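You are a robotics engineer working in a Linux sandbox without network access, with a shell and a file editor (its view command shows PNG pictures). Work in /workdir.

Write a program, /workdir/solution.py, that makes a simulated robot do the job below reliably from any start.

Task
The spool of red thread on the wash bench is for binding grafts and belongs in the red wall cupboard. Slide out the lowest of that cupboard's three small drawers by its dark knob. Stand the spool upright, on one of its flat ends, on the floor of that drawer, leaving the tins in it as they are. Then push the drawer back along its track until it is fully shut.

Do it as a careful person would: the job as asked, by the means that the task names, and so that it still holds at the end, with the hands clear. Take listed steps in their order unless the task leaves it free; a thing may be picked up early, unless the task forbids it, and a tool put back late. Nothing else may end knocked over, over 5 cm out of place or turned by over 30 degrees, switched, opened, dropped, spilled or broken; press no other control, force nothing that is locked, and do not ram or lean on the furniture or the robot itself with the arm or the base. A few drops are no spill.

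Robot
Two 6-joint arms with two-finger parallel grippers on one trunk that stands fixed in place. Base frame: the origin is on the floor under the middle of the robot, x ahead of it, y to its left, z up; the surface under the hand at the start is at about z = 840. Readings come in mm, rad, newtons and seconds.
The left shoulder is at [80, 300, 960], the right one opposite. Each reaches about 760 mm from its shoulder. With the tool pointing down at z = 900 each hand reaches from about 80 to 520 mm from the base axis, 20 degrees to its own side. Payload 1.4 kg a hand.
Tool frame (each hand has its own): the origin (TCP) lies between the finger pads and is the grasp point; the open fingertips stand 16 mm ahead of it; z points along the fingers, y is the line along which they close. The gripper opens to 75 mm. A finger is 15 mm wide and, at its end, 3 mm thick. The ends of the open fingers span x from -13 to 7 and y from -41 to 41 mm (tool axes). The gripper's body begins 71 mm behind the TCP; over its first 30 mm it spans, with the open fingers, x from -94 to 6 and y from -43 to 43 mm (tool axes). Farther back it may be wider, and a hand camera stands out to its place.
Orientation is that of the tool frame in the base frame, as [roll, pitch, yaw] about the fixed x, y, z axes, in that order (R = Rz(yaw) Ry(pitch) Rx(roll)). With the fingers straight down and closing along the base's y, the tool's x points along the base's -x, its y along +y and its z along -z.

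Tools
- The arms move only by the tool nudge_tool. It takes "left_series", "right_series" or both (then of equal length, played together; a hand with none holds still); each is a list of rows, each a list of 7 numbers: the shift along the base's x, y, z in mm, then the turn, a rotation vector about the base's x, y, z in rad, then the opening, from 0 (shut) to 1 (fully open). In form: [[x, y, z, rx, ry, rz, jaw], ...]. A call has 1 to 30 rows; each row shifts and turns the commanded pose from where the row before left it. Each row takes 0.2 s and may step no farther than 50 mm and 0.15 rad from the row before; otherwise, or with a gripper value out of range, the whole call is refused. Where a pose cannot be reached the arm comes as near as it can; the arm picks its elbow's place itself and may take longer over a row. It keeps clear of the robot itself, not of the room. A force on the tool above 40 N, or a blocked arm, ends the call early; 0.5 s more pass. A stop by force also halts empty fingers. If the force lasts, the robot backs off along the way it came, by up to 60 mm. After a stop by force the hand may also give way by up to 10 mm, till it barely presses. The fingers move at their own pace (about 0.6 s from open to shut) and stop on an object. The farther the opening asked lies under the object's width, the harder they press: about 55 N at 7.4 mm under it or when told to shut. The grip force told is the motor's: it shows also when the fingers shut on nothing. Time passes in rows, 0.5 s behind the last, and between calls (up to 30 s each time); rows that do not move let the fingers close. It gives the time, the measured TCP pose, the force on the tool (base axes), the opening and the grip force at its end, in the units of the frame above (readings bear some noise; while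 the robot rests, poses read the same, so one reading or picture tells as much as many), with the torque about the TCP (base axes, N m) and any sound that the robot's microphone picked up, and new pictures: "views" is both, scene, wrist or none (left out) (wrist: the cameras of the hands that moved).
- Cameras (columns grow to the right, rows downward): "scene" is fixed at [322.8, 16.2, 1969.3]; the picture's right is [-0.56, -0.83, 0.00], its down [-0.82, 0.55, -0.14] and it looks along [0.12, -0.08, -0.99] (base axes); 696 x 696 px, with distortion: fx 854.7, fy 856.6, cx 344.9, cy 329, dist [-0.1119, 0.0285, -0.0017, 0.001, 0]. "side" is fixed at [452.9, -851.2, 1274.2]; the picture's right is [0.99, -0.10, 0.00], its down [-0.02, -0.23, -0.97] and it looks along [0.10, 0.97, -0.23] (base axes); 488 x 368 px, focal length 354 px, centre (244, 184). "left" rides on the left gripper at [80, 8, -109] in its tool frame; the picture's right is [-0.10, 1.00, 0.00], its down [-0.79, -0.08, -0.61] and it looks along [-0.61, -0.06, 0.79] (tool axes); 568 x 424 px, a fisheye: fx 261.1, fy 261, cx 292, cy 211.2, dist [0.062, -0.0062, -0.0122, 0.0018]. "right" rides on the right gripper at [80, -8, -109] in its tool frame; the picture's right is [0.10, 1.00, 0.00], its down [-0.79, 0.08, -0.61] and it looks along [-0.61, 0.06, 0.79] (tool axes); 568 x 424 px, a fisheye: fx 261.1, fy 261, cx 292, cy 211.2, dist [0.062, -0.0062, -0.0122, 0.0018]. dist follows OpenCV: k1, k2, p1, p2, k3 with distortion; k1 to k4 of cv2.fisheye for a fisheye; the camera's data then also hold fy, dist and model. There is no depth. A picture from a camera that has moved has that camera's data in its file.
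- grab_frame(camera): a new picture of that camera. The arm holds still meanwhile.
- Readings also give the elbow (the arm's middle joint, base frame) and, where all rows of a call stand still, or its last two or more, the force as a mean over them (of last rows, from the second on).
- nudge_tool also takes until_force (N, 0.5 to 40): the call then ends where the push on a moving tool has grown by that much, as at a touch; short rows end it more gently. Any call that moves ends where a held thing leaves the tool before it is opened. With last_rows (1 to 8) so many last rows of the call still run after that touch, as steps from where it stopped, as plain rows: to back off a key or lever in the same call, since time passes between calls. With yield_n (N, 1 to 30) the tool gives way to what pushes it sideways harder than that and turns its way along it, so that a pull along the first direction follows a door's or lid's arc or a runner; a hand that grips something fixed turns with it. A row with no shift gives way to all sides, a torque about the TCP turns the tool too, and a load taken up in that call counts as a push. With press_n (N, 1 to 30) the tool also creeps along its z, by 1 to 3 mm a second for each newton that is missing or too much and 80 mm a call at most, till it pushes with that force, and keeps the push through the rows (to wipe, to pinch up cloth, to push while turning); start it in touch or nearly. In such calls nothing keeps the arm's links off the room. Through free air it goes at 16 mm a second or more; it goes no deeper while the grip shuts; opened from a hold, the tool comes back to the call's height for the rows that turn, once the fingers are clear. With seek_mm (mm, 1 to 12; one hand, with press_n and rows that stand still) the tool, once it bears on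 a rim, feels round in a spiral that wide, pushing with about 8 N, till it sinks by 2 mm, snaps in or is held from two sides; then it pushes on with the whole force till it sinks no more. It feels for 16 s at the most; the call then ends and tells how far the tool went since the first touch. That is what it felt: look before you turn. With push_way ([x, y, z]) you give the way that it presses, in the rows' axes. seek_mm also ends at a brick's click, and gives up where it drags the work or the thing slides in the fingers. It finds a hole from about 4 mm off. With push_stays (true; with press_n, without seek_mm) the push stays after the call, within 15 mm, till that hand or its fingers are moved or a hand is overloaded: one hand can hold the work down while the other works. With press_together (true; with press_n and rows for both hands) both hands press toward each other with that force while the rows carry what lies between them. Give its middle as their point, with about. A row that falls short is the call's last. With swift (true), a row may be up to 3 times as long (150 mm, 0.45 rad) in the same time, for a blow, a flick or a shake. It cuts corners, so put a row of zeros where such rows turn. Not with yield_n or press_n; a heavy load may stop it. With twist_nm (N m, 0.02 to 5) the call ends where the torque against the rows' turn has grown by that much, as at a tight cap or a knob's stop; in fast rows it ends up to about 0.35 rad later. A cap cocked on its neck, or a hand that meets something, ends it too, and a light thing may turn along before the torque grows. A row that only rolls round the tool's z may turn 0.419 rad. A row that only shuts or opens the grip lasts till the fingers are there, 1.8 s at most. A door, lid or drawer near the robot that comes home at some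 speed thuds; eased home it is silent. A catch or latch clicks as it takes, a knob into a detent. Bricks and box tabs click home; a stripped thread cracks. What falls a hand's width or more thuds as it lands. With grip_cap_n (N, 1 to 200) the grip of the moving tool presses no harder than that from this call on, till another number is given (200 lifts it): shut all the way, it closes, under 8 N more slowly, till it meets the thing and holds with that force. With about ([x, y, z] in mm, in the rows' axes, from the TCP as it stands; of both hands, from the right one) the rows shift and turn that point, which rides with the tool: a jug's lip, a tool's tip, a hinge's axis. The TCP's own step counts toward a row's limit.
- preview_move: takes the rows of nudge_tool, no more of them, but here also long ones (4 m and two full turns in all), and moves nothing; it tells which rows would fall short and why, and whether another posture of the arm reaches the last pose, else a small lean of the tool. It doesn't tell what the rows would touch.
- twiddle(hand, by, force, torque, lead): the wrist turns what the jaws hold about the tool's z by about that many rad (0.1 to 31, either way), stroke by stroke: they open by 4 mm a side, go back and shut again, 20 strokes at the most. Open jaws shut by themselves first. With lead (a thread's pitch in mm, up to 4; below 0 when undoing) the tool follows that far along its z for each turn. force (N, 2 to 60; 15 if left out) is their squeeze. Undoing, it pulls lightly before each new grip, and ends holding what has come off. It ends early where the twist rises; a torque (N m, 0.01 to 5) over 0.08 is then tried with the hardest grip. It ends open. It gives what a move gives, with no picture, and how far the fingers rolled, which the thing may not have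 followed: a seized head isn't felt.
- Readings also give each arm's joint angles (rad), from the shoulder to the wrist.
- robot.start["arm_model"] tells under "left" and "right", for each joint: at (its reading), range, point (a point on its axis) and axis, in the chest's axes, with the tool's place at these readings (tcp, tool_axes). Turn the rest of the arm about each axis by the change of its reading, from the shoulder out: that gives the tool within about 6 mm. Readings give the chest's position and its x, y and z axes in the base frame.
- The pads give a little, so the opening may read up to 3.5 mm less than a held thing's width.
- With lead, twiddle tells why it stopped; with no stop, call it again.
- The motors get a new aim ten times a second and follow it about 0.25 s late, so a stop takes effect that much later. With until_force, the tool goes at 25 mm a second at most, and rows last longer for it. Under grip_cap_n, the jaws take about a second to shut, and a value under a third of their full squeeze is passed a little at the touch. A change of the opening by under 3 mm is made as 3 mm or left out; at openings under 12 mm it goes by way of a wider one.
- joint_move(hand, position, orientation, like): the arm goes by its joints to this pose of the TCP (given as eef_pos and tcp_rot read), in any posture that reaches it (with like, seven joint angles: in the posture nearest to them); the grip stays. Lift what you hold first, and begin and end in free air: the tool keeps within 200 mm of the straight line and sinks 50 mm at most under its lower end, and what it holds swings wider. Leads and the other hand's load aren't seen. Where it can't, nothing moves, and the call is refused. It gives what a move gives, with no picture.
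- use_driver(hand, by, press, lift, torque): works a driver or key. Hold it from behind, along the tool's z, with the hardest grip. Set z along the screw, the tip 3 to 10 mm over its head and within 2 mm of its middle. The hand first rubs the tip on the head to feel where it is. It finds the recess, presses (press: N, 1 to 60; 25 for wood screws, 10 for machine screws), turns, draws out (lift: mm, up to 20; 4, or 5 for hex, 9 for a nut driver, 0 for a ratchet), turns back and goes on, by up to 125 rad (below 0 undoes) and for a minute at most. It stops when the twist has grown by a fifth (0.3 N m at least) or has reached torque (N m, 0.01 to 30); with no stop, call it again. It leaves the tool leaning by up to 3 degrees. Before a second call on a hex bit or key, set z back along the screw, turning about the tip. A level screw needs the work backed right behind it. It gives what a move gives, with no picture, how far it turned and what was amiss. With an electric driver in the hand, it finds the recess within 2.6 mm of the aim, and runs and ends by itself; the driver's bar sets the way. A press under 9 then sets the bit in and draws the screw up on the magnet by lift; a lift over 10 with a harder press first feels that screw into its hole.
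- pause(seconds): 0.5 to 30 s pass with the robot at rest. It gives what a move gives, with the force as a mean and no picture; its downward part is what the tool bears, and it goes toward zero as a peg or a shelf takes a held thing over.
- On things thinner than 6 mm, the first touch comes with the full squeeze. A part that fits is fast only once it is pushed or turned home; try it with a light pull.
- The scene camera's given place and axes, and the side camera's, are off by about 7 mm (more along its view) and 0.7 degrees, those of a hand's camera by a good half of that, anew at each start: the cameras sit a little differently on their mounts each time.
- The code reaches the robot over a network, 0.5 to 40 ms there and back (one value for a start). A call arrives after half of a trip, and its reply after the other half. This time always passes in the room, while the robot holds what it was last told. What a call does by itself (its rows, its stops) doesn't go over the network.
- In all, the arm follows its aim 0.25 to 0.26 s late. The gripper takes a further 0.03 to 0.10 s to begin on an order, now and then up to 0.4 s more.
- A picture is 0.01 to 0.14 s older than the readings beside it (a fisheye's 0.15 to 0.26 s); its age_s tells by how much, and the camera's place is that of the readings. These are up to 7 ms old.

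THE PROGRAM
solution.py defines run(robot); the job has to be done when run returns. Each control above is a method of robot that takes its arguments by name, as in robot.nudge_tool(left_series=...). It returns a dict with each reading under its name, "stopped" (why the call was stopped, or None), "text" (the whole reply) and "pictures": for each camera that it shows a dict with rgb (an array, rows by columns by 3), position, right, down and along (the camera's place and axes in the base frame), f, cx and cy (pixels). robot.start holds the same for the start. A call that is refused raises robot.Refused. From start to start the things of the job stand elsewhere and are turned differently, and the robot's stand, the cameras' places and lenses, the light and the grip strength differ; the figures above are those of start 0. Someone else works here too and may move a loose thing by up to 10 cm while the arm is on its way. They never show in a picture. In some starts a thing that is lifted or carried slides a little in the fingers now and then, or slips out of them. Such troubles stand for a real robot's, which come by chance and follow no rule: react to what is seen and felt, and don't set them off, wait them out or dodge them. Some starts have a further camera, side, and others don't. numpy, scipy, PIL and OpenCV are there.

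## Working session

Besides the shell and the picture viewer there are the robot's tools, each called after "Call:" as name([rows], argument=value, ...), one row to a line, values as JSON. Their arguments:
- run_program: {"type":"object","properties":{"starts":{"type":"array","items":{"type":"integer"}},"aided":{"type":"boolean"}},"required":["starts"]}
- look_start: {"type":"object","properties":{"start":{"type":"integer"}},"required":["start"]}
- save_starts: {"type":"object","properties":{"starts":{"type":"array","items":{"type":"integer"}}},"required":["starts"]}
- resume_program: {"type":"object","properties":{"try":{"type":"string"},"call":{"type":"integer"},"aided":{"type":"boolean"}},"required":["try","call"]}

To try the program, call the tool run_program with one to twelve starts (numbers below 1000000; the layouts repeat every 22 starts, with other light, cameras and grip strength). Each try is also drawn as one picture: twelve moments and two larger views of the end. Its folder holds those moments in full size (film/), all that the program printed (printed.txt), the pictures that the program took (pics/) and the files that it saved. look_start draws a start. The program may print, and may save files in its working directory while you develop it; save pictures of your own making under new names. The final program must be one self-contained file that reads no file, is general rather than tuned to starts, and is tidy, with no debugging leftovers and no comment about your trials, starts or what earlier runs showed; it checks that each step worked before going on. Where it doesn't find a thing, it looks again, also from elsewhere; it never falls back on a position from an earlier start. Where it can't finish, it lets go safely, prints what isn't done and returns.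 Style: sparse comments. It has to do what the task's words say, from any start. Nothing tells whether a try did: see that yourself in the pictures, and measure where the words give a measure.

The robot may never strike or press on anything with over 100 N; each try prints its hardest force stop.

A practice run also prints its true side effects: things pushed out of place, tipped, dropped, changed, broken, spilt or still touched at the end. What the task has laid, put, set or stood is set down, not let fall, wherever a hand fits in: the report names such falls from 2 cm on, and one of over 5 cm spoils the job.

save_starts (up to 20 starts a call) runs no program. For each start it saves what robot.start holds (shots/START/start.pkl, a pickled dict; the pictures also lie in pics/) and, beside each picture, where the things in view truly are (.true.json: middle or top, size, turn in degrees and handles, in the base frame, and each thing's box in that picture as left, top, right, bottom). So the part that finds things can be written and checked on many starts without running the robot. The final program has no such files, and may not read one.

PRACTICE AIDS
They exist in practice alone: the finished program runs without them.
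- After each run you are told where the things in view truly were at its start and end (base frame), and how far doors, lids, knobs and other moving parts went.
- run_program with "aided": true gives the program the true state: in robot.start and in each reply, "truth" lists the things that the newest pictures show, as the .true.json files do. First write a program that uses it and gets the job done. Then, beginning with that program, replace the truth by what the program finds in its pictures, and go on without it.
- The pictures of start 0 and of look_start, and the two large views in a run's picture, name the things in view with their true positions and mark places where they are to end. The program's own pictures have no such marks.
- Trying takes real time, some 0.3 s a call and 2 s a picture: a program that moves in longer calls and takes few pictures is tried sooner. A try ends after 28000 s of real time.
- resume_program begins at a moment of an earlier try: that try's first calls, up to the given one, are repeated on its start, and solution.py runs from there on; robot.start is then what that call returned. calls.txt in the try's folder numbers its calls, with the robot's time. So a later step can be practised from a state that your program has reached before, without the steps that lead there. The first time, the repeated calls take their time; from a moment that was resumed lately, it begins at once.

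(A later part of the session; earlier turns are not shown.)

View /workdir/tmp/ma.png

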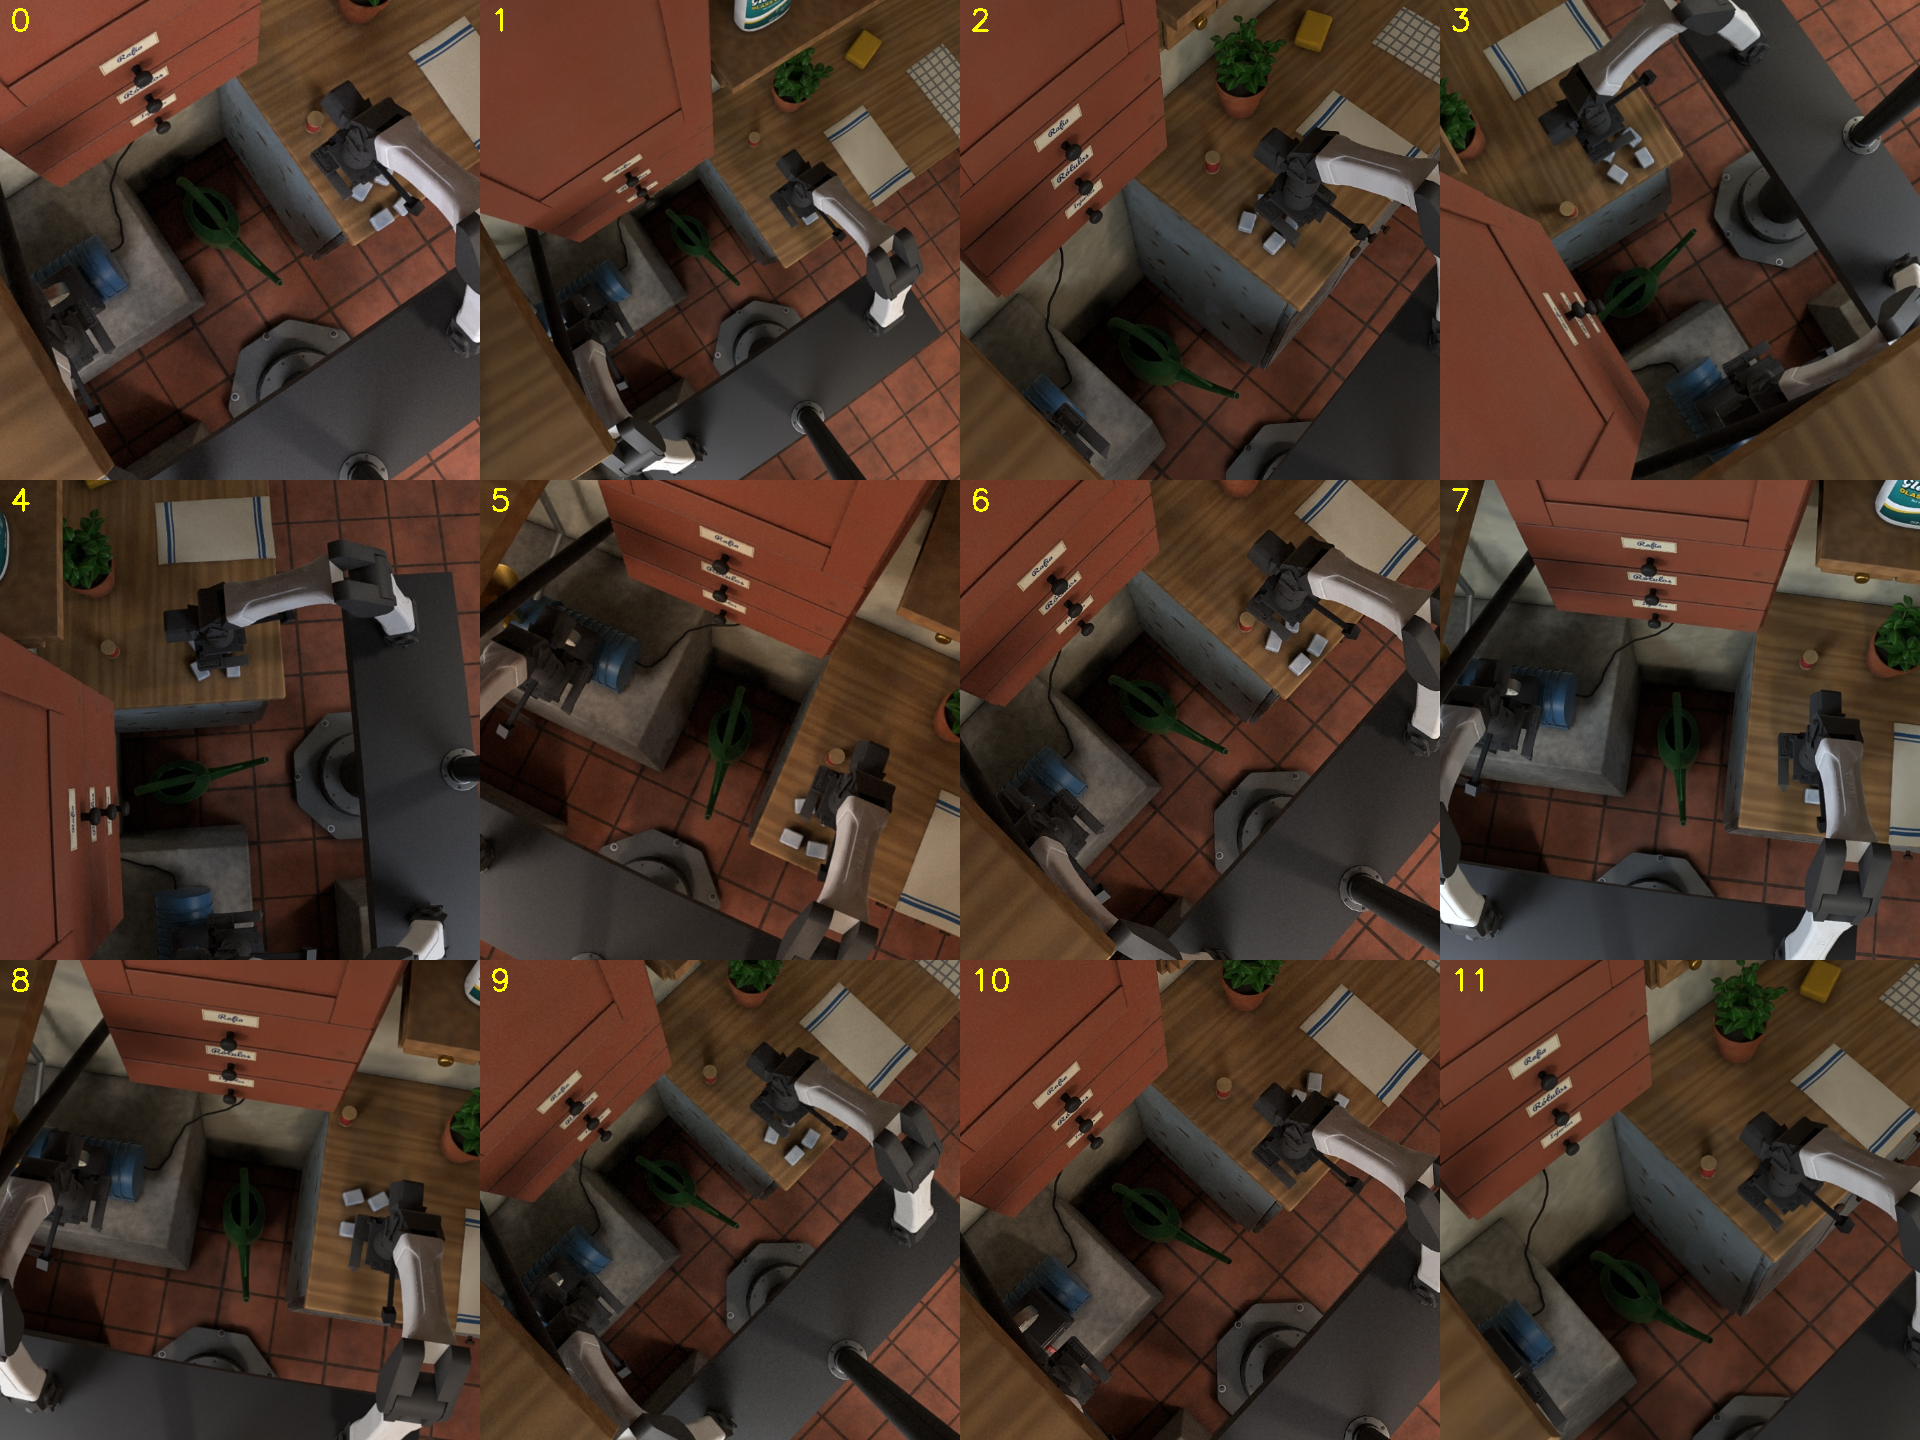

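View /workdir/tmp/mb.png

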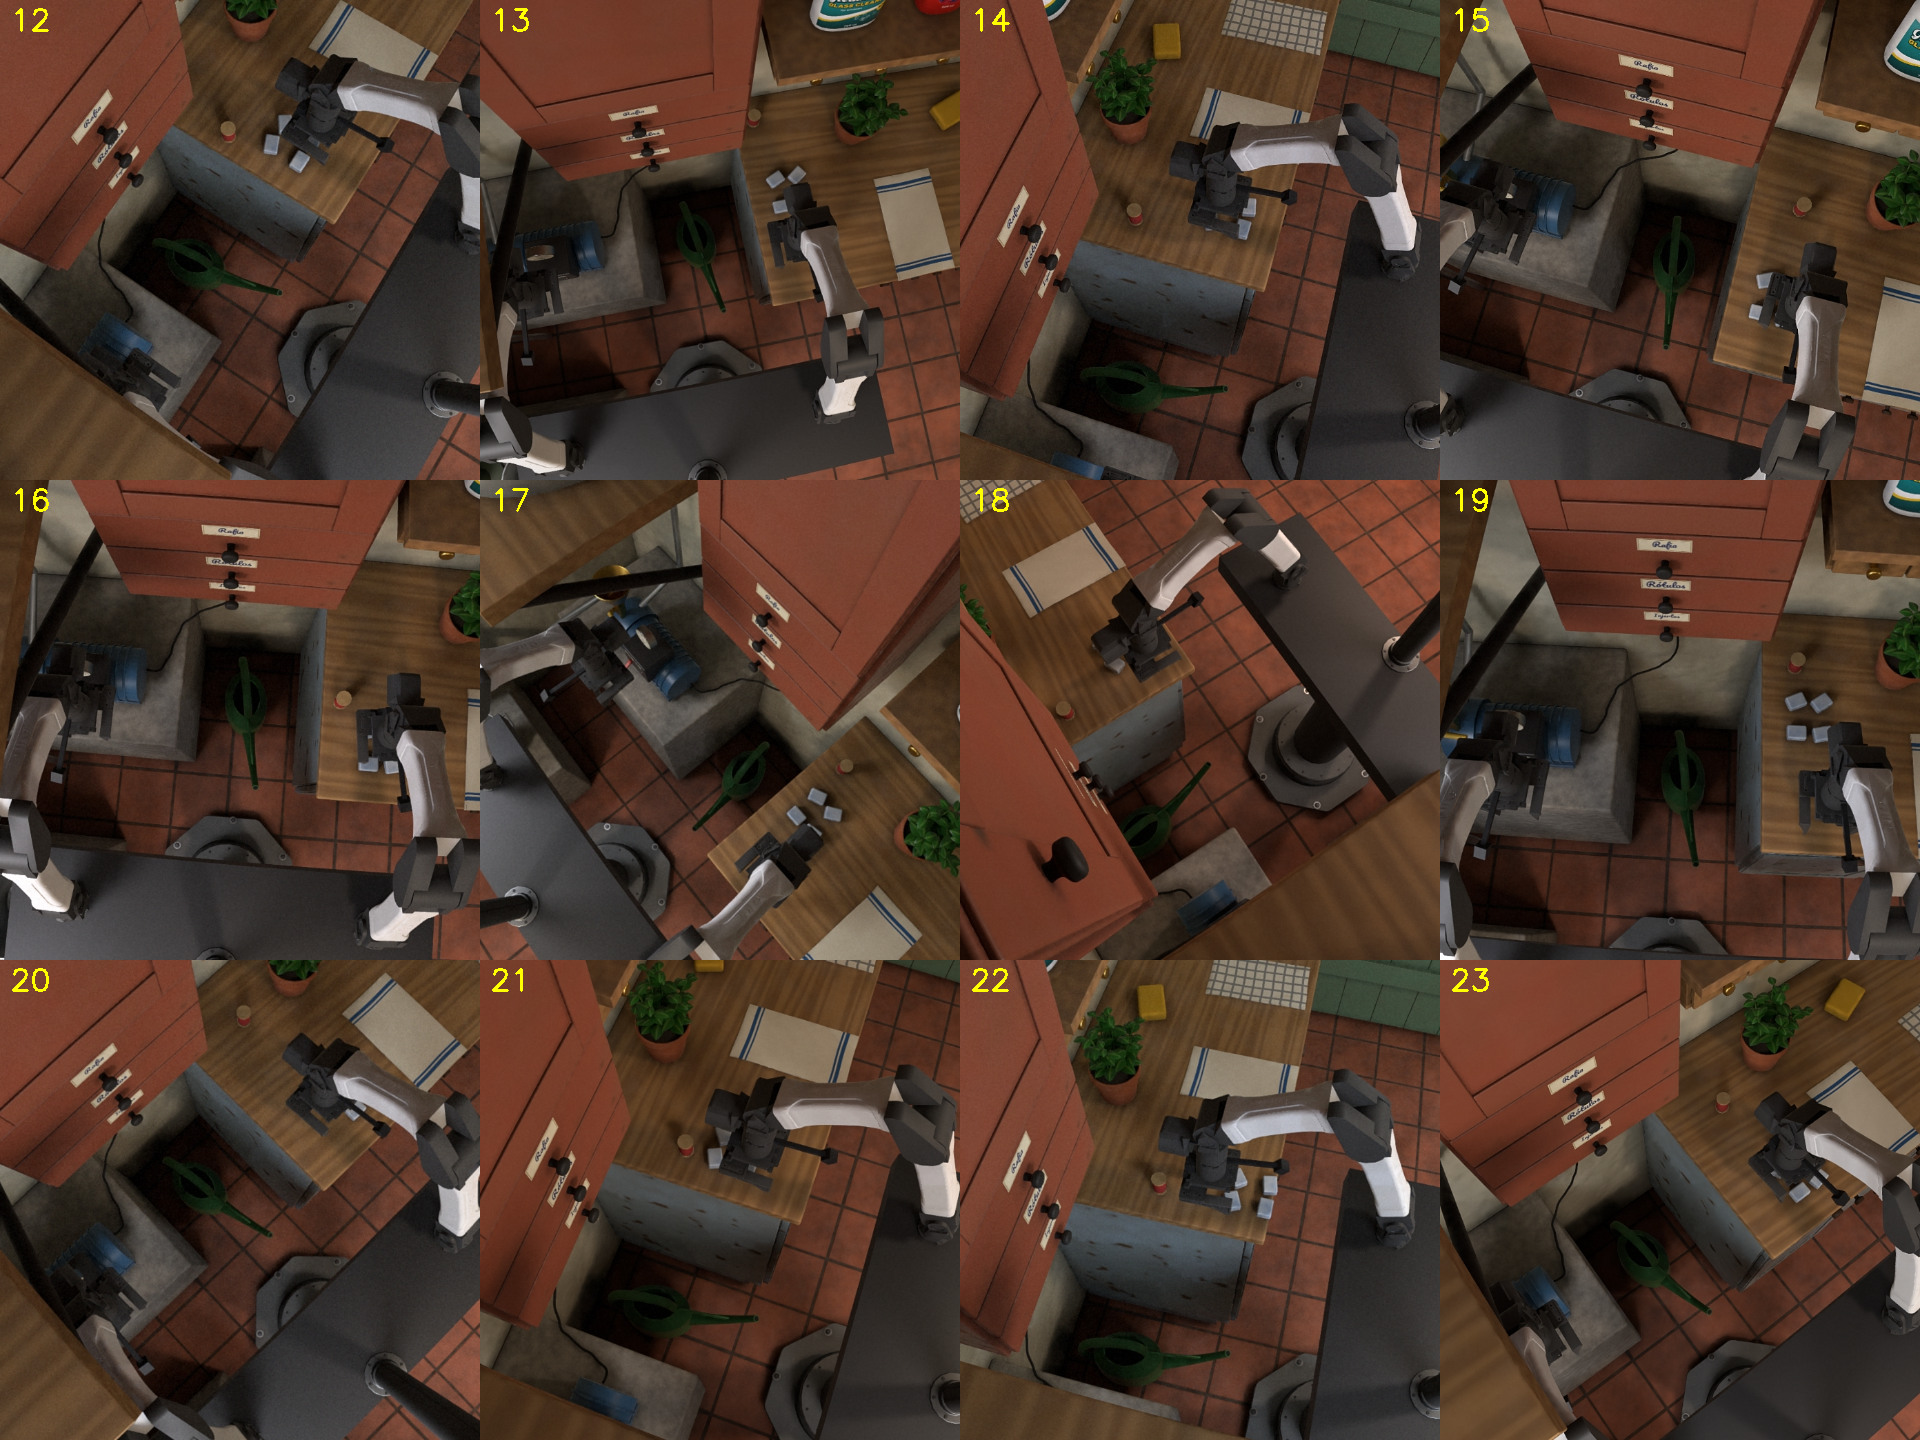

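```bash
cd /workdir; python3 -c "
import pickle,cv2,numpy as np
ims=[cv2.putText(cv2.resize(pickle.load(open(f'shots/{s}/start.pkl','rb'))['pictures']['side']['rgb'][:,:,::-1].copy(),(480,362)),str(s),(10,30),0,1,(0,255,255),2) for s in range(12)]
cv2.imwrite(f'tmp/mc.png',np.vstack([np.hstack(ims[i:i+4]) for i in (0,4,8)]))
for s in range(0,40):
    P=pickle.load(open(f'shots/{s}/start.pkl','rb'))['pictures']
    print(s,P['scene']['position'],P['scene']['f'],P['scene']['rgb'].shape,P['scene'].get('model'),'|',P['side']['position'],P['side']['f'],P['side'].get('model'),'|',P['right']['f'],P['right']['rgb'].shape,P['right'].get('model'),P['right']['position'])
"
```

```text
0 [ 322.8   16.2 1969.3] 854.7 (696, 696, 3) radial | [ 452.9 -851.2 1274.2] 354.3 None | 261.1 (424, 568, 3) fisheye [ 317.8 -306.3  993.8]
1 [ 385.8   -9.  2005.8] 614.6 (696, 696, 3) radial | [  214.6 -1149.4  1502.4] 505.5 None | 261.1 (424, 568, 3) fisheye [ 317.2 -307.   993.4]
2 [ 245.2  205.4 1936.1] 867.0 (696, 696, 3) radial | [  127.9 -1138.5  1405.6] 505.5 None | 261.1 (424, 568, 3) fisheye [ 315.8 -308.3  993.7]
3 [ 484.    69.2 1984.2] 759.1 (696, 696, 3) radial | [   75.4 -1399.9  1776.1] 505.5 None | 261.1 (424, 568, 3) fisheye [ 317.4 -307.7  993.5]
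4 [ 414.5  -14.9 2015.7] 797.4 (696, 696, 3) radial | [  204.8 -1174.7  1423.4] 505.5 None | 261.1 (424, 568, 3) fisheye [ 316.7 -307.6  993.5]
5 [ 309.2 -103.4 1953.8] 801.7 (696, 696, 3) radial | [   17.1 -1035.8  1478.6] 505.5 None | 261.1 (424, 568, 3) fisheye [ 318.8 -307.7  993.2]
6 [ 315.6   78.8 1959.3] 810.1 (696, 696, 3) radial | [ 465.3 -803.5 1405.4] 366.9 None | 261.1 (424, 568, 3) fisheye [ 317.8 -306.2  993.8]
7 [ 253.1  -69.8 1974.4] 795.7 (696, 696, 3) radial | [  311.9 -1206.4  1308.4] 505.5 None | 261.1 (424, 568, 3) fisheye [ 317.7 -306.5  992.7]
8 [ 267.   -40.7 1951.8] 786.9 (696, 696, 3) radial | [  -61.7 -1453.2  1498.8] 505.5 None | 261.1 (424, 568, 3) fisheye [ 317.2 -309.2  992.9]
9 [ 342.4   14.9 1971.1] 717.3 (696, 696, 3) radial | [ 168.  -710.5 1453.1] 335.8 None | 261.1 (424, 568, 3) fisheye [ 318.3 -308.5  993.3]
10 [ 384.3   38.2 1996.1] 829.7 (696, 696, 3) radial | [ -85.6 -497.1 1485.4] 360.8 None | 261.1 (424, 568, 3) fisheye [ 316.6 -306.1  993.6]
11 [ 245.1  129.6 1933.7] 867.0 (696, 696, 3) radial | [ 372.9 -838.3 1268.9] 368.4 None | 261.1 (424, 568, 3) fisheye [ 316.1 -309.2  993.8]
12 [ 324.3  147.8 1955.5] 801.8 (696, 696, 3) radial | [   34.5 -1001.3  1599.4] 498.9 None | 261.1 (424, 568, 3) fisheye [ 317.1 -309.2  993.7]
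13 [ 306.1  -92.4 2032.5] 714.9 (696, 696, 3) radial | [-149.1 -529.7 1502.7] 395.1 None | 261.1 (424, 568, 3) fisheye [ 317.2 -311.5  994. ]
14 [ 339.7  235.4 1933.3] 819.4 (696, 696, 3) radial | [  322.4 -1160.   1361.7] 505.5 None | 261.1 (424, 568, 3) fisheye [ 317.6 -305.5  993.7]
15 [ 275.1 -106.1 1967.5] 785.4 (696, 696, 3) radial | [ 282.4 -818.3 1337.3] 379.5 None | 261.1 (424, 568, 3) fisheye [ 317.3 -309.2  994. ]
16 [ 305.9  -10.2 1964. ] 779.5 (696, 696, 3) radial | [  191.7 -1067.   1591.3] 502.0 None | 261.1 (424, 568, 3) fisheye [ 317.4 -309.3  993.8]
17 [ 364.2 -206.5 1953.9] 662.0 (696, 696, 3) radial | [  306.5 -1166.1  1367.7] 505.5 None | 261.1 (424, 568, 3) fisheye [ 319.4 -307.2  993.1]
18 [ 601.9  147.5 1994.5] 792.6 (696, 696, 3) radial | [  351.1 -1169.8  1446.1] 505.5 None | 261.1 (424, 568, 3) fisheye [ 318.1 -307.4  993.4]
19 [ 226.9  -16.3 1940.3] 805.9 (696, 696, 3) radial | [ 208.1 -782.1 1276.5] 353.4 None | 261.1 (424, 568, 3) fisheye [ 316.4 -306.6  992.9]
20 [ 309.    51.2 2013. ] 793.9 (696, 696, 3) radial | [ 310.7 -840.5 1450.4] 374.1 None | 261.1 (424, 568, 3) fisheye [ 317.8 -305.3  994. ]
21 [ 341.2  166.7 1957.8] 867.0 (696, 696, 3) radial | [ 453.6 -850.8 1275.9] 353.9 None | 261.1 (424, 568, 3) fisheye [ 313.2 -307.8  993.9]
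22 [ 339.9  242.7 1935.5] 850.4 (696, 696, 3) radial | [ 202.7 -774.  1355.6] 347.2 None | 261.1 (424, 568, 3) fisheye [ 318.1 -306.5  993.6]
23 [ 252.7  125.4 1962.3] 785.6 (696, 696, 3) radial | [ 402.8 -815.  1484.1] 360.1 None | 261.1 (424, 568, 3) fisheye [ 318.6 -309.1  994.3]
24 [ 478.8   39.4 2004.7] 642.9 (696, 696, 3) radial | [  -3.7 -641.  1443.8] 358.7 None | 261.1 (424, 568, 3) fisheye [ 316.2 -305.8  993.9]
25 [ 273.  -196.1 1926.7] 769.7 (696, 696, 3) radial | [  176.7 -1541.3  1397.8] 505.5 None | 261.1 (424, 568, 3) fisheye [ 317.3 -308.5  994.4]
26 [ 366.7  -18.5 2010. ] 660.9 (696, 696, 3) radial | [  349.6 -1217.9  1355.3] 505.5 None | 261.1 (424, 568, 3) fisheye [ 316.2 -308.3  994.4]
27 [ 402.2 -139.7 1969.1] 647.7 (696, 696, 3) radial | [  253.5 -1155.3  1338.4] 505.5 None | 261.1 (424, 568, 3) fisheye [ 318.4 -308.3  993.3]
28 [ 444.6  216.2 1956. ] 800.5 (696, 696, 3) radial | [-239.  -847.2 1526.5] 505.5 None | 261.1 (424, 568, 3) fisheye [ 317.9 -305.9  993.8]
29 [ 346.3  -90.2 1997. ] 764.1 (696, 696, 3) radial | [  58.4 -707.9 1406.3] 359.2 None | 261.1 (424, 568, 3) fisheye [ 317.9 -309.4  993.6]
30 [ 366.5  -45.7 1976.3] 663.2 (696, 696, 3) radial | [ 372.5 -811.  1363.3] 395.7 None | 261.1 (424, 568, 3) fisheye [ 318.3 -310.2  993.6]
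31 [ 511.5  139.1 1977.5] 759.1 (696, 696, 3) radial | [-154.3 -892.1 1584.8] 505.4 None | 261.1 (424, 568, 3) fisheye [ 318.4 -310.6  993.3]
32 [ 608.8 -357.1 1948.8] 687.9 (696, 696, 3) radial | [  75.  -673.7 1460.6] 348.2 None | 261.1 (424, 568, 3) fisheye [ 317.9 -310.1  993.5]
33 [ 285.2  -73.4 1953.4] 816.3 (696, 696, 3) radial | [  192.1 -1135.9  1357.7] 505.5 None | 261.1 (424, 568, 3) fisheye [ 317.3 -305.9  993.7]
34 [ 181.9   35.2 1918.2] 781.7 (696, 696, 3) radial | [  148.4 -1085.4  1497. ] 505.5 None | 261.1 (424, 568, 3) fisheye [ 317.1 -309.5  993.8]
35 [ 309.8  -82.3 2035.7] 713.9 (696, 696, 3) radial | [ 224.3 -867.5 1272.1] 386.6 None | 261.1 (424, 568, 3) fisheye [ 316.6 -309.5  993.8]
36 [ 486.1   55.9 1982.9] 688.8 (696, 696, 3) radial | [  304.6 -1166.8  1303.6] 505.5 None | 261.1 (424, 568, 3) fisheye [ 317.9 -307.4  993.5]
37 [ 299.7 -121.6 1972.1] 778.1 (696, 696, 3) radial | [  -64.6 -1451.6  1577.1] 505.5 None | 261.1 (424, 568, 3) fisheye [ 316.5 -309.9  993.6]
38 [ 381.8   66.  1975.3] 815.7 (696, 696, 3) radial | [ 266.7  803.8 1255.6] 350.4 None | 261.1 (424, 568, 3) fisheye [ 316.4 -310.9  993.8]
39 [ 401.4 -247.2 1952.9] 655.5 (696, 696, 3) radial | [  313.6 -1143.5  1473.3] 505.5 None | 261.1 (424, 568, 3) fisheye [ 319.7 -309.2  992.9]
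```

View /workdir/tmp/mc.png

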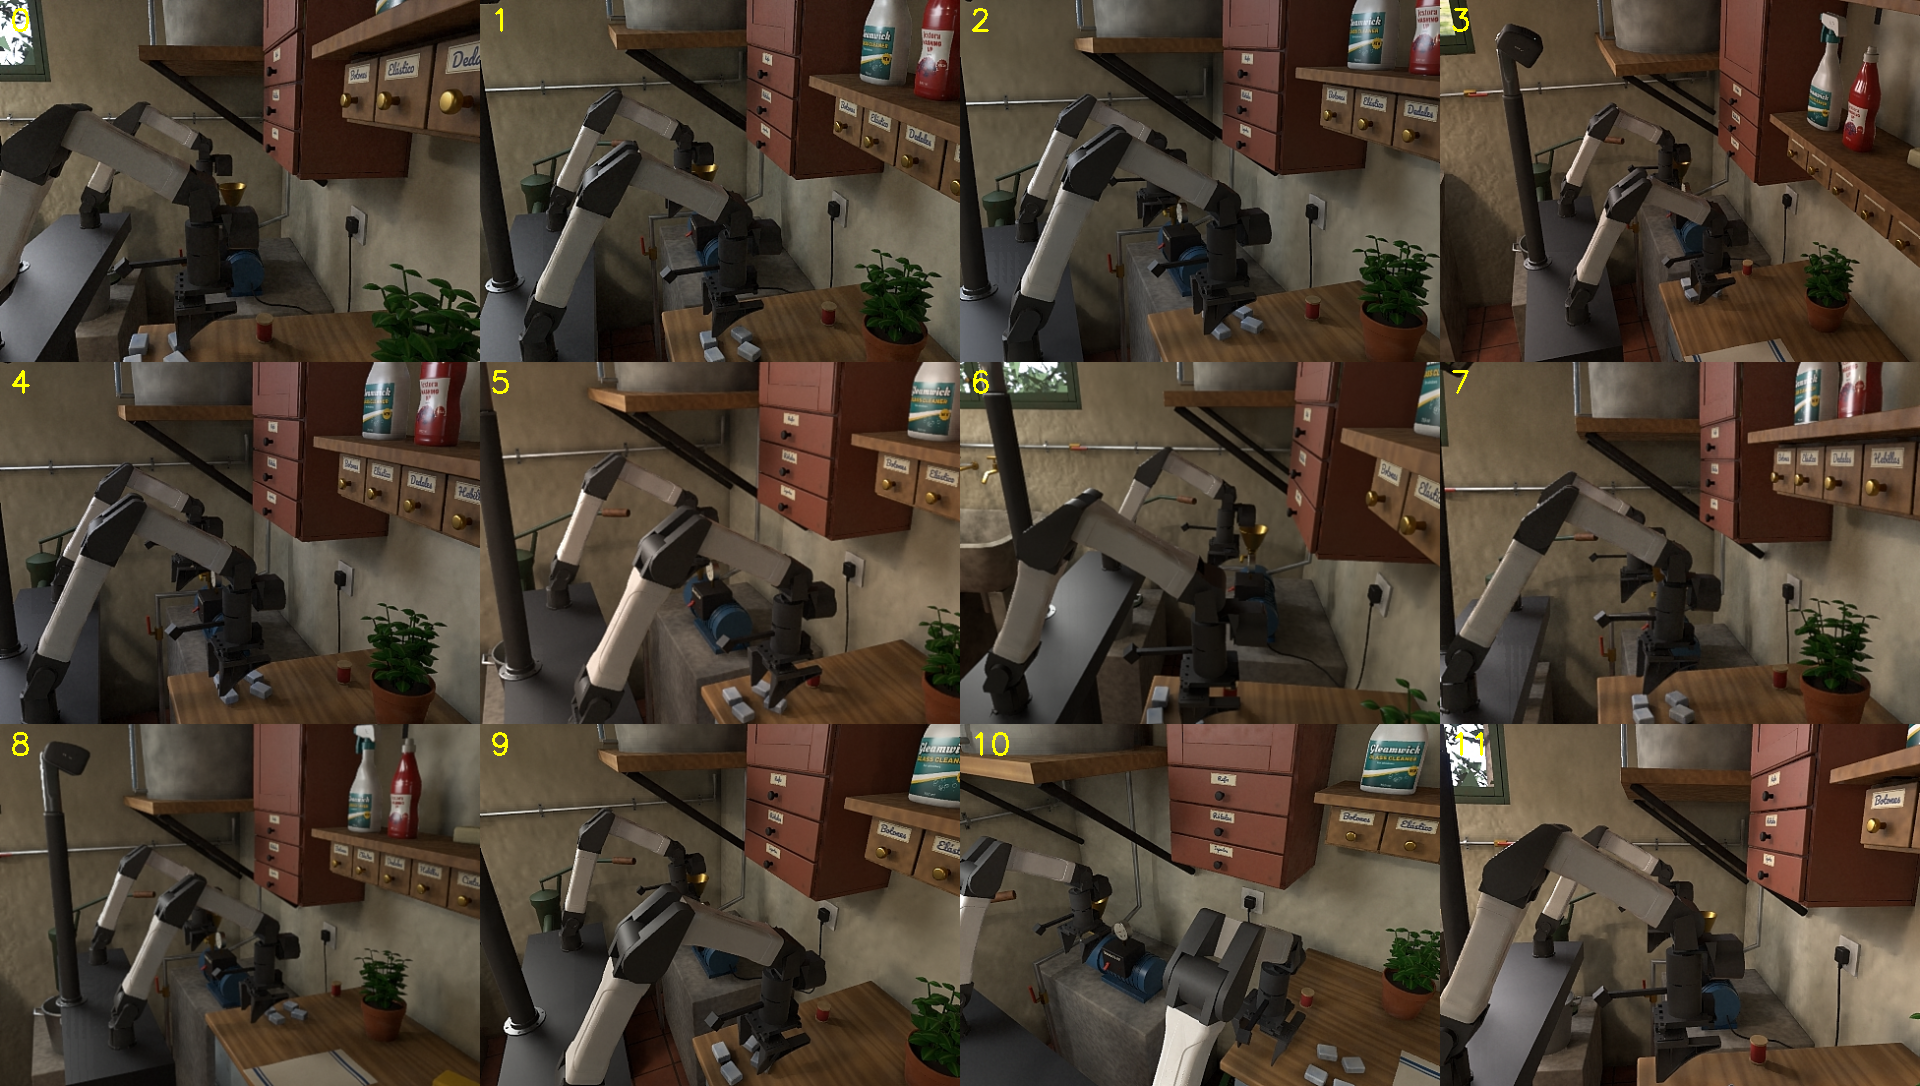

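```bash
cd /workdir; cat > devlib.py <<'E'
import pickle,json,glob,cv2,numpy as np
def load(s): return pickle.load(open(f'/workdir/shots/{s}/start.pkl','rb'))
def truth(s):
    T={}
    for f in sorted(glob.glob(f'/workdir/shots/{s}/pics/*.true.json')):
        for t in json.load(open(f))['things']:
            L=T.setdefault(t['name'],[])
            if not any(u['centre']==t['centre'] for u in L): L.append(t)
    return T
def crop(rgb,box,k,gamma=0.6,grid=0):
    x0,y0,x1,y1=box
    im=(255*(rgb[y0:y1,x0:x1,::-1]/255.)**gamma).astype(np.uint8)
    im=cv2.resize(im,None,fx=k,fy=k,interpolation=cv2.INTER_CUBIC)
    if grid:
        for x in range((x0//grid+1)*grid,x1,grid):
            X=int((x-x0+.5)*k); cv2.line(im,(X,0),(X,8),(0,255,255),1); cv2.putText(im,str(x),(X-12,20),0,.4,(0,255,255),1)
        for y in range((y0//grid+1)*grid,y1,grid):
            Y=int((y-y0+.5)*k); cv2.line(im,(0,Y),(8,Y),(0,255,255),1); cv2.putText(im,str(y),(10,Y+4),0,.4,(0,255,255),1)
    return im
def tile(ims,n):
    h=max(i.shape[0] for i in ims); w=max(i.shape[1] for i in ims)
    ims=[cv2.copyMakeBorder(i,0,h-i.shape[0],0,w-i.shape[1],cv2.BORDER_CONSTANT) for i in ims]
    while len(ims)%n: ims.append(np.zeros((h,w,3),np.uint8))
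    return np.vstack([np.hstack(ims[i:i+n]) for i in range(0,len(ims),n)])
E
python3 -c "
from devlib import *
a=crop(load(0)['pictures']['side']['rgb'],(100,170,300,368),4,grid=20)
b=crop(load(7)['pictures']['side']['rgb'],(130,170,330,368),4,grid=20)
cv2.imwrite('tmp/a.png',tile([a,b],2))
for s in range(22):
    T=truth(s); print(s,T['thread spool'][0]['centre'][:2],[t['centre'][:2] for t in T['soap tablet']],T['pot of basil'][0]['centre'][:2] if 'pot of basil' in T else None)
print(truth(5).get('hand pump lever'))
"
```

```text
0 [549.0, -297.0] [[393.0, -300.0], [393.0, -355.0], [323.0, -300.0], [323.0, -355.0]] [710.0, -521.0]
1 [658.0, -311.0] [[390.0, -317.0], [460.0, -317.0], [390.0, -372.0], [460.0, -372.0]] [710.0, -471.0]
2 [645.0, -303.0] [[435.0, -305.0], [435.0, -250.0], [505.0, -305.0], [505.0, -250.0]] [710.0, -471.0]
3 [590.0, -206.0] [[390.0, -274.0], [460.0, -274.0], [390.0, -219.0], [460.0, -219.0]] [710.0, -471.0]
4 [679.0, -305.0] [[420.0, -305.0], [420.0, -250.0], [490.0, -305.0], [490.0, -250.0]] [710.0, -471.0]
5 [536.0, -266.0] [[424.0, -305.0], [354.0, -305.0], [424.0, -250.0], [354.0, -250.0]] [710.0, -471.0]
6 [476.0, -237.0] [[409.0, -305.0], [409.0, -250.0], [339.0, -305.0], [339.0, -250.0]] [710.0, -471.0]
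7 [682.0, -296.0] [[390.0, -331.0], [460.0, -331.0], [390.0, -386.0], [460.0, -386.0]] [710.0, -471.0]
8 [727.0, -216.0] [[483.0, -305.0], [483.0, -250.0], [553.0, -305.0], [553.0, -250.0]] [710.0, -471.0]Traceback (most recent call last):
  File "<string>", line 7, in <module>
    T=truth(s); print(s,T['thread spool'][0]['centre'][:2],[t['centre'][:2] for t in T['soap tablet']],T['pot of basil'][0]['centre'][:2] if 'pot of basil' in T else None)
  File "/workdir/devlib.py", line 8, in truth
    if not any(u['centre']==t['centre'] for u in L): L.append(t)
           ~~~^^^^^^^^^^^^^^^^^^^^^^^^^^^^^^^^^^^^^
  File "/workdir/devlib.py", line 8, in <genexpr>
    if not any(u['centre']==t['centre'] for u in L): L.append(t)
                            ~^^^^^^^^^^
KeyError: 'centre'
```

View /workdir/tmp/a.png

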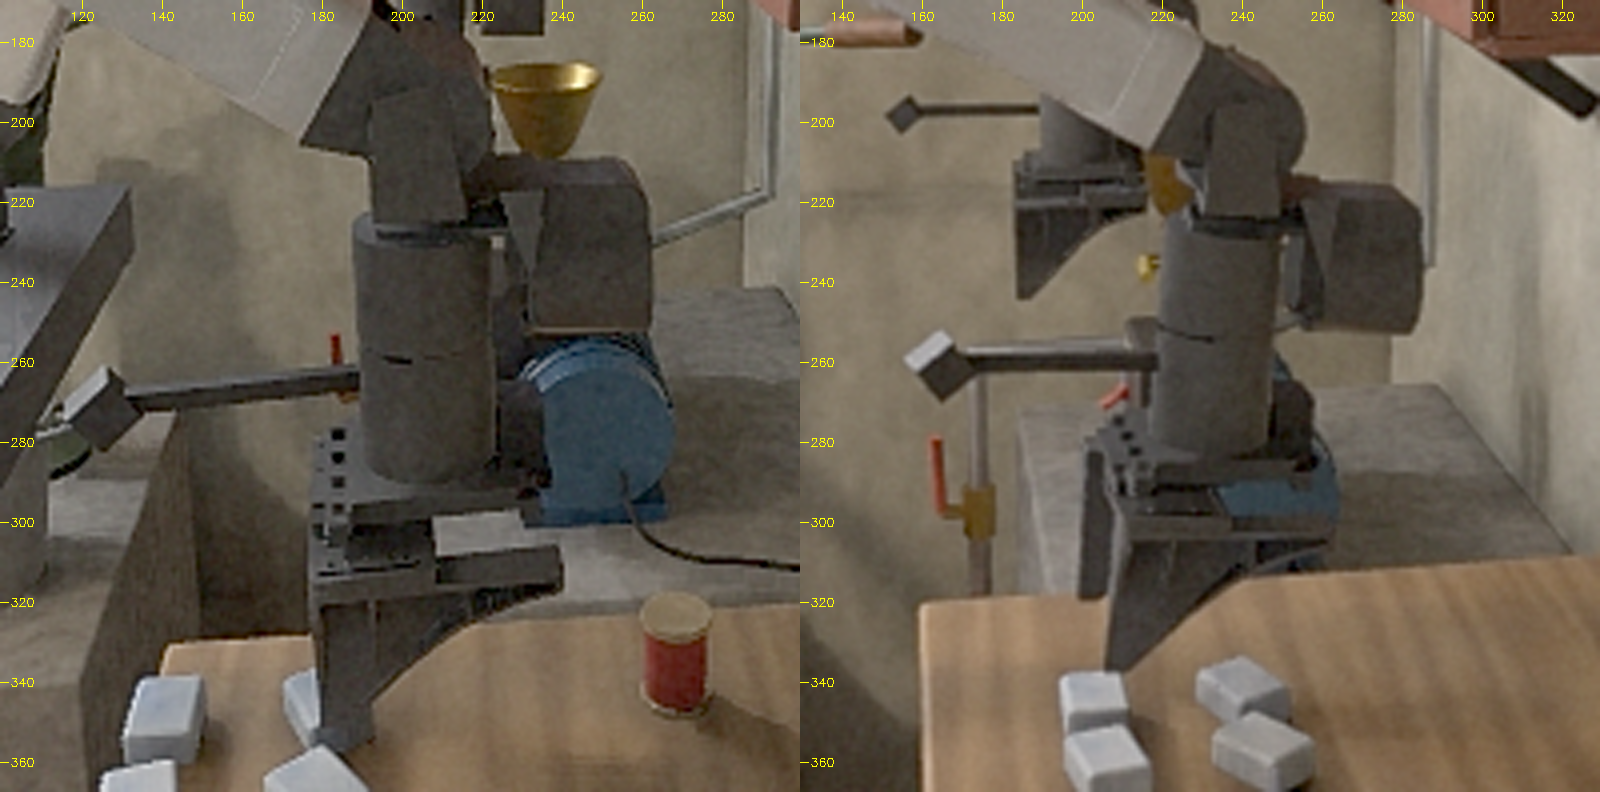

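```bash
cd /workdir; sed -i "s/u\['centre'\]==t\['centre'\]/u.get('centre')==t.get('centre')/" devlib.py; python3 -c "
from devlib import *
for s in range(8,22):
    T=truth(s); print(s,T['thread spool'][0]['centre'][:2],[t['centre'][:2] for t in T['soap tablet']],T['pot of basil'][0]['centre'][:2] if 'pot of basil' in T else None)
print(truth(5).get('hand pump lever'))
print(set(k for s in range(40) for k in truth(s)))
"
mkdir -p src; cat > src/kin.py <<'E'
import math

import cv2
import numpy as np
from scipy.optimize import least_squares
from scipy.spatial.transform import Rotation

UP = np.array([0.0, 0.0, 1.0])


def unit(v):
    v = np.asarray(v, float)
    return v / np.linalg.norm(v, axis=-1, keepdims=True)


def rot(vector):
    return Rotation.from_rotvec(vector).as_matrix()


def rotvec(matrix):
    return Rotation.from_matrix(matrix).as_rotvec()


def aim(heading, tilt):
    """Tool axes with level jaws, the fingers tilted from straight down toward a heading."""
    return rot([0, 0, heading]) @ rot([0, -tilt, 0]) @ np.diag([-1.0, 1.0, -1.0])


class Kinematics:
    """Forward and inverse kinematics of one arm, from the robot's own arm model."""

    def __init__(self, start, side):
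        model = start["arm_model"][side]
        real = [i for i, a in enumerate(model["axis"]) if any(a)]
        chest, axes = np.array(start["chest position"]), np.array(start["chest axes"], float).T
        self.real = real
        self.at = np.array(model["at"])[real]
        self.limits = np.array(model["range"])[real]
        self.points = np.array(model["point"])[real] @ axes.T + chest
        self.axes = unit(np.array(model["axis"])[real] @ axes.T)
        self.tcp = axes @ model["tcp"] + chest
        self.tool = Rotation.from_matrix(axes @ np.array(model["tool_axes"]).T).as_matrix()

    def forward(self, q):
        R, t = np.eye(3), np.zeros(3)
        points, axes = [], []
        for point, axis, angle in zip(self.points, self.axes, q - self.at):
            points.append(R @ point + t)
            axes.append(R @ axis)
            step = rot(axis * angle)
            R, t = R @ step, t + R @ (point - step @ point)
        return R @ self.tcp + t, R @ self.tool, np.array(points), np.array(axes)

    def inverse(self, p, R, seed=None, margin=0.03):
        q = (self.at if seed is None else seed).copy()
        for _ in range(60):
            pos, ori, points, axes = self.forward(q)
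            err = np.r_[p - pos, 300 * rotvec(R @ ori.T)]
            if np.linalg.norm(err) < 0.2:
                return q
            J = np.c_[np.cross(axes, pos - points), 300 * axes].T
            dq = J.T @ np.linalg.solve(J @ J.T + 30 * np.eye(6), err)
            q = q + dq * min(1.0, 0.4 / np.abs(dq).max())
            q = np.clip(q, self.limits[:, 0] + margin, self.limits[:, 1] - margin)
            q[2] = max(q[2], 0.36)
        return None
E
cat > src/x_common.py <<'E'

import pickle
LOG=[]
class Arm:
    def __init__(s,robot,side):
        s.r=robot; s.side=side; s.kin=Kinematics(robot.start,side); s.read(robot.start); s.cp,s.cR=s.p.copy(),s.R.copy(); s.jaw=s.gap/75
    def read(s,o):
        s.o=o
        s.p=np.array(o[s.side+'_eef_pos']); s.R=Rotation.from_euler('xyz',o[s.side+'_tcp_rot']).as_matrix()
        s.q=np.array(o[s.side+'_joint angles'])[s.kin.real]; s.gap=o[s.side+'_finger_gap']; s.F=np.array(o[s.side+'_contact_force'])
    def go(s,p,R=None,jaw=None,step=35,turn=0.12,rest=1,tag='',**kw):
        R=s.cR if R is None else R
        if jaw is not None: s.jaw=jaw
        d=np.array(p,float)-s.cp; w=rotvec(R@s.cR.T)
        n=max(1,math.ceil(max(np.linalg.norm(d)/step,np.linalg.norm(w)/turn)))
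        rows=[[*(d/n),*(w/n),s.jaw]]*n+[[0]*6+[s.jaw]]*rest
        o=s.r.nudge_tool(**{s.side+'_series':[[float(x) for x in r] for r in rows]},**kw)
        s.read(o); s.cp,s.cR=np.array(p,float),R
        print(tag,s.side,'t',o['time_s'],'cmd',np.round(p,1),'err',np.round(s.p-s.cp,1),'rot',np.round(np.degrees(rotvec(s.R@R.T)),1),'F',s.F,'gap',s.gap,'q',s.q,o['stopped'])
        return o
def snap(robot,cam,tag):
    o=robot.grab_frame(camera=cam)
    LOG.append((tag,cam,o)); pickle.dump(LOG,open('log.pkl','wb'))
    return o
def thing(o,name):
    return [t for t in (o['truth']['things'] if isinstance(o['truth'],dict) else o['truth']) if t['name']==name]
E
cat > src/x1.py <<'E'

def run(robot):
    L=Arm(robot,'left'); Rr=Arm(robot,'right')
    print(type(robot.start['truth']))
    knob=np.array(thing(robot.start,'grafting drawer')[0]['handles'][0])
    spool=np.array(thing(robot.start,'thread spool')[0]['centre'])
    L.go(L.cp+[-20,0,90])
    fw=aim(0,math.pi/2)
    o=L.go([400,200,1100],aim(-0.4,1.3)); print(o['text'])
    o=snap(robot,'left','look0'); print(o['text'], o.keys())
    L.go(knob+[-200,0,0],fw); snap(robot,'left','look1')
    L.go(L.cp); L.go(L.cp)
    L.go(knob+[-120,0,0],fw); snap(robot,'left','look2')
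    L.go(knob+[-50,0,0],fw); snap(robot,'left','look3')
    L.go(knob+[-50,0,0],fw,jaw=0.0,rest=4); snap(robot,'left','shut')
    L.go(knob+[-50,0,0],fw,jaw=0.6,rest=4); snap(robot,'left','half')
    snap(robot,'side','side')
    Rr.go(Rr.cp+[0,0,100])
    Rr.go(spool+[-60,0,110],aim(0,0.95)); snap(robot,'right','sp0')
    Rr.go(spool+[-35,0,50],aim(0,0.95)); snap(robot,'right','sp1')
    snap(robot,'side','side')
E
cat src/kin.py src/x_common.py src/x1.py > solution.py; python3 -c "
from solution import *
from devlib import load
k=Kinematics(load(0),'left')
for p,R in (([400,200,1100],aim(-0.4,1.3)),([398,-30,1157],aim(0,1.57)),([598,-30,1157],aim(0,1.57)),([648,-30,1157],aim(0,1.57))): print(k.inverse(np.array(p),R))
k=Kinematics(load(0),'right')
for p,R in (([489,-297,972],aim(0,.95)),([779,-279,872],aim(0,1.05)),([779,-279,872],aim(0,1.1))): print(k.inverse(np.array(p),R))
"
```

```text
8 [727.0, -216.0] [[483.0, -305.0], [483.0, -250.0], [553.0, -305.0], [553.0, -250.0]] [710.0, -471.0]
9 [625.0, -248.0] [[425.0, -305.0], [355.0, -305.0], [425.0, -250.0], [355.0, -250.0]] [710.0, -471.0]
10 [637.0, -320.0] [[440.0, -414.0], [510.0, -414.0], [440.0, -469.0], [510.0, -469.0]] [760.0, -521.0]
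11 [584.0, -263.0] [[440.0, -363.0], [440.0, -418.0], [510.0, -363.0]] [760.0, -521.0]
12 [602.0, -219.0] [[443.0, -305.0], [443.0, -250.0], [513.0, -305.0], [513.0, -250.0]] [710.0, -471.0]
13 [779.0, -279.0] [[545.0, -300.0], [545.0, -355.0], [615.0, -300.0], [615.0, -355.0]] [710.0, -521.0]
14 [617.0, -254.0] [[390.0, -294.0], [390.0, -349.0], [460.0, -294.0], [460.0, -349.0]] [710.0, -471.0]
15 [668.0, -288.0] [[427.0, -305.0], [427.0, -250.0], [497.0, -305.0], [497.0, -250.0]] [710.0, -471.0]
16 [518.0, -217.0] [[390.0, -282.0], [390.0, -337.0], [460.0, -282.0], [460.0, -337.0]] [710.0, -471.0]
17 [750.0, -241.0] [[583.0, -305.0], [583.0, -250.0], [653.0, -305.0], [653.0, -250.0]] [760.0, -471.0]
18 [657.0, -292.0] [[440.0, -334.0], [440.0, -389.0], [510.0, -334.0], [510.0, -389.0]] [760.0, -521.0]
19 [760.0, -250.0] [[606.0, -305.0], [606.0, -250.0], [676.0, -305.0], [676.0, -250.0]] [760.0, -471.0]
20 [713.0, -324.0] [[390.0, -353.0], [460.0, -353.0], [390.0, -408.0], [460.0, -408.0]] [710.0, -471.0]
21 [578.0, -300.0] [[445.0, -300.0], [445.0, -355.0], [515.0, -300.0], [515.0, -355.0]] [710.0, -521.0]
None
{'dish cloth', 'peg drawer', 'suction valve', 'grafting drawer', 'hand pump lever', 'priming cock', 'well pump switch', 'thread spool', 'pot of basil', 'soap tablet'}
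[ 0.20536694 -0.53722013  2.26742955  0.11628041  1.38346187 -0.05258731]
[ 1.09124202e+00  1.01214300e-01  1.79408303e+00 -3.22829683e-01
  2.66217030e+00  1.61572014e-03]
[ 7.26227366e-01  6.14093150e-01  1.09527199e+00 -1.37554814e-01
  2.29714509e+00  7.92926013e-04]
[6.64183099e-01 8.49832205e-01 6.92024367e-01 2.98857038e-02
 2.23509532e+00 7.01556067e-04]
[ 0.00892209 -0.00530218  2.1238755   0.07292778  1.57808665  0.00515935]
None
[0.03523477 1.28304043 0.58630019 0.17231783 1.60223664 0.01594124]
```

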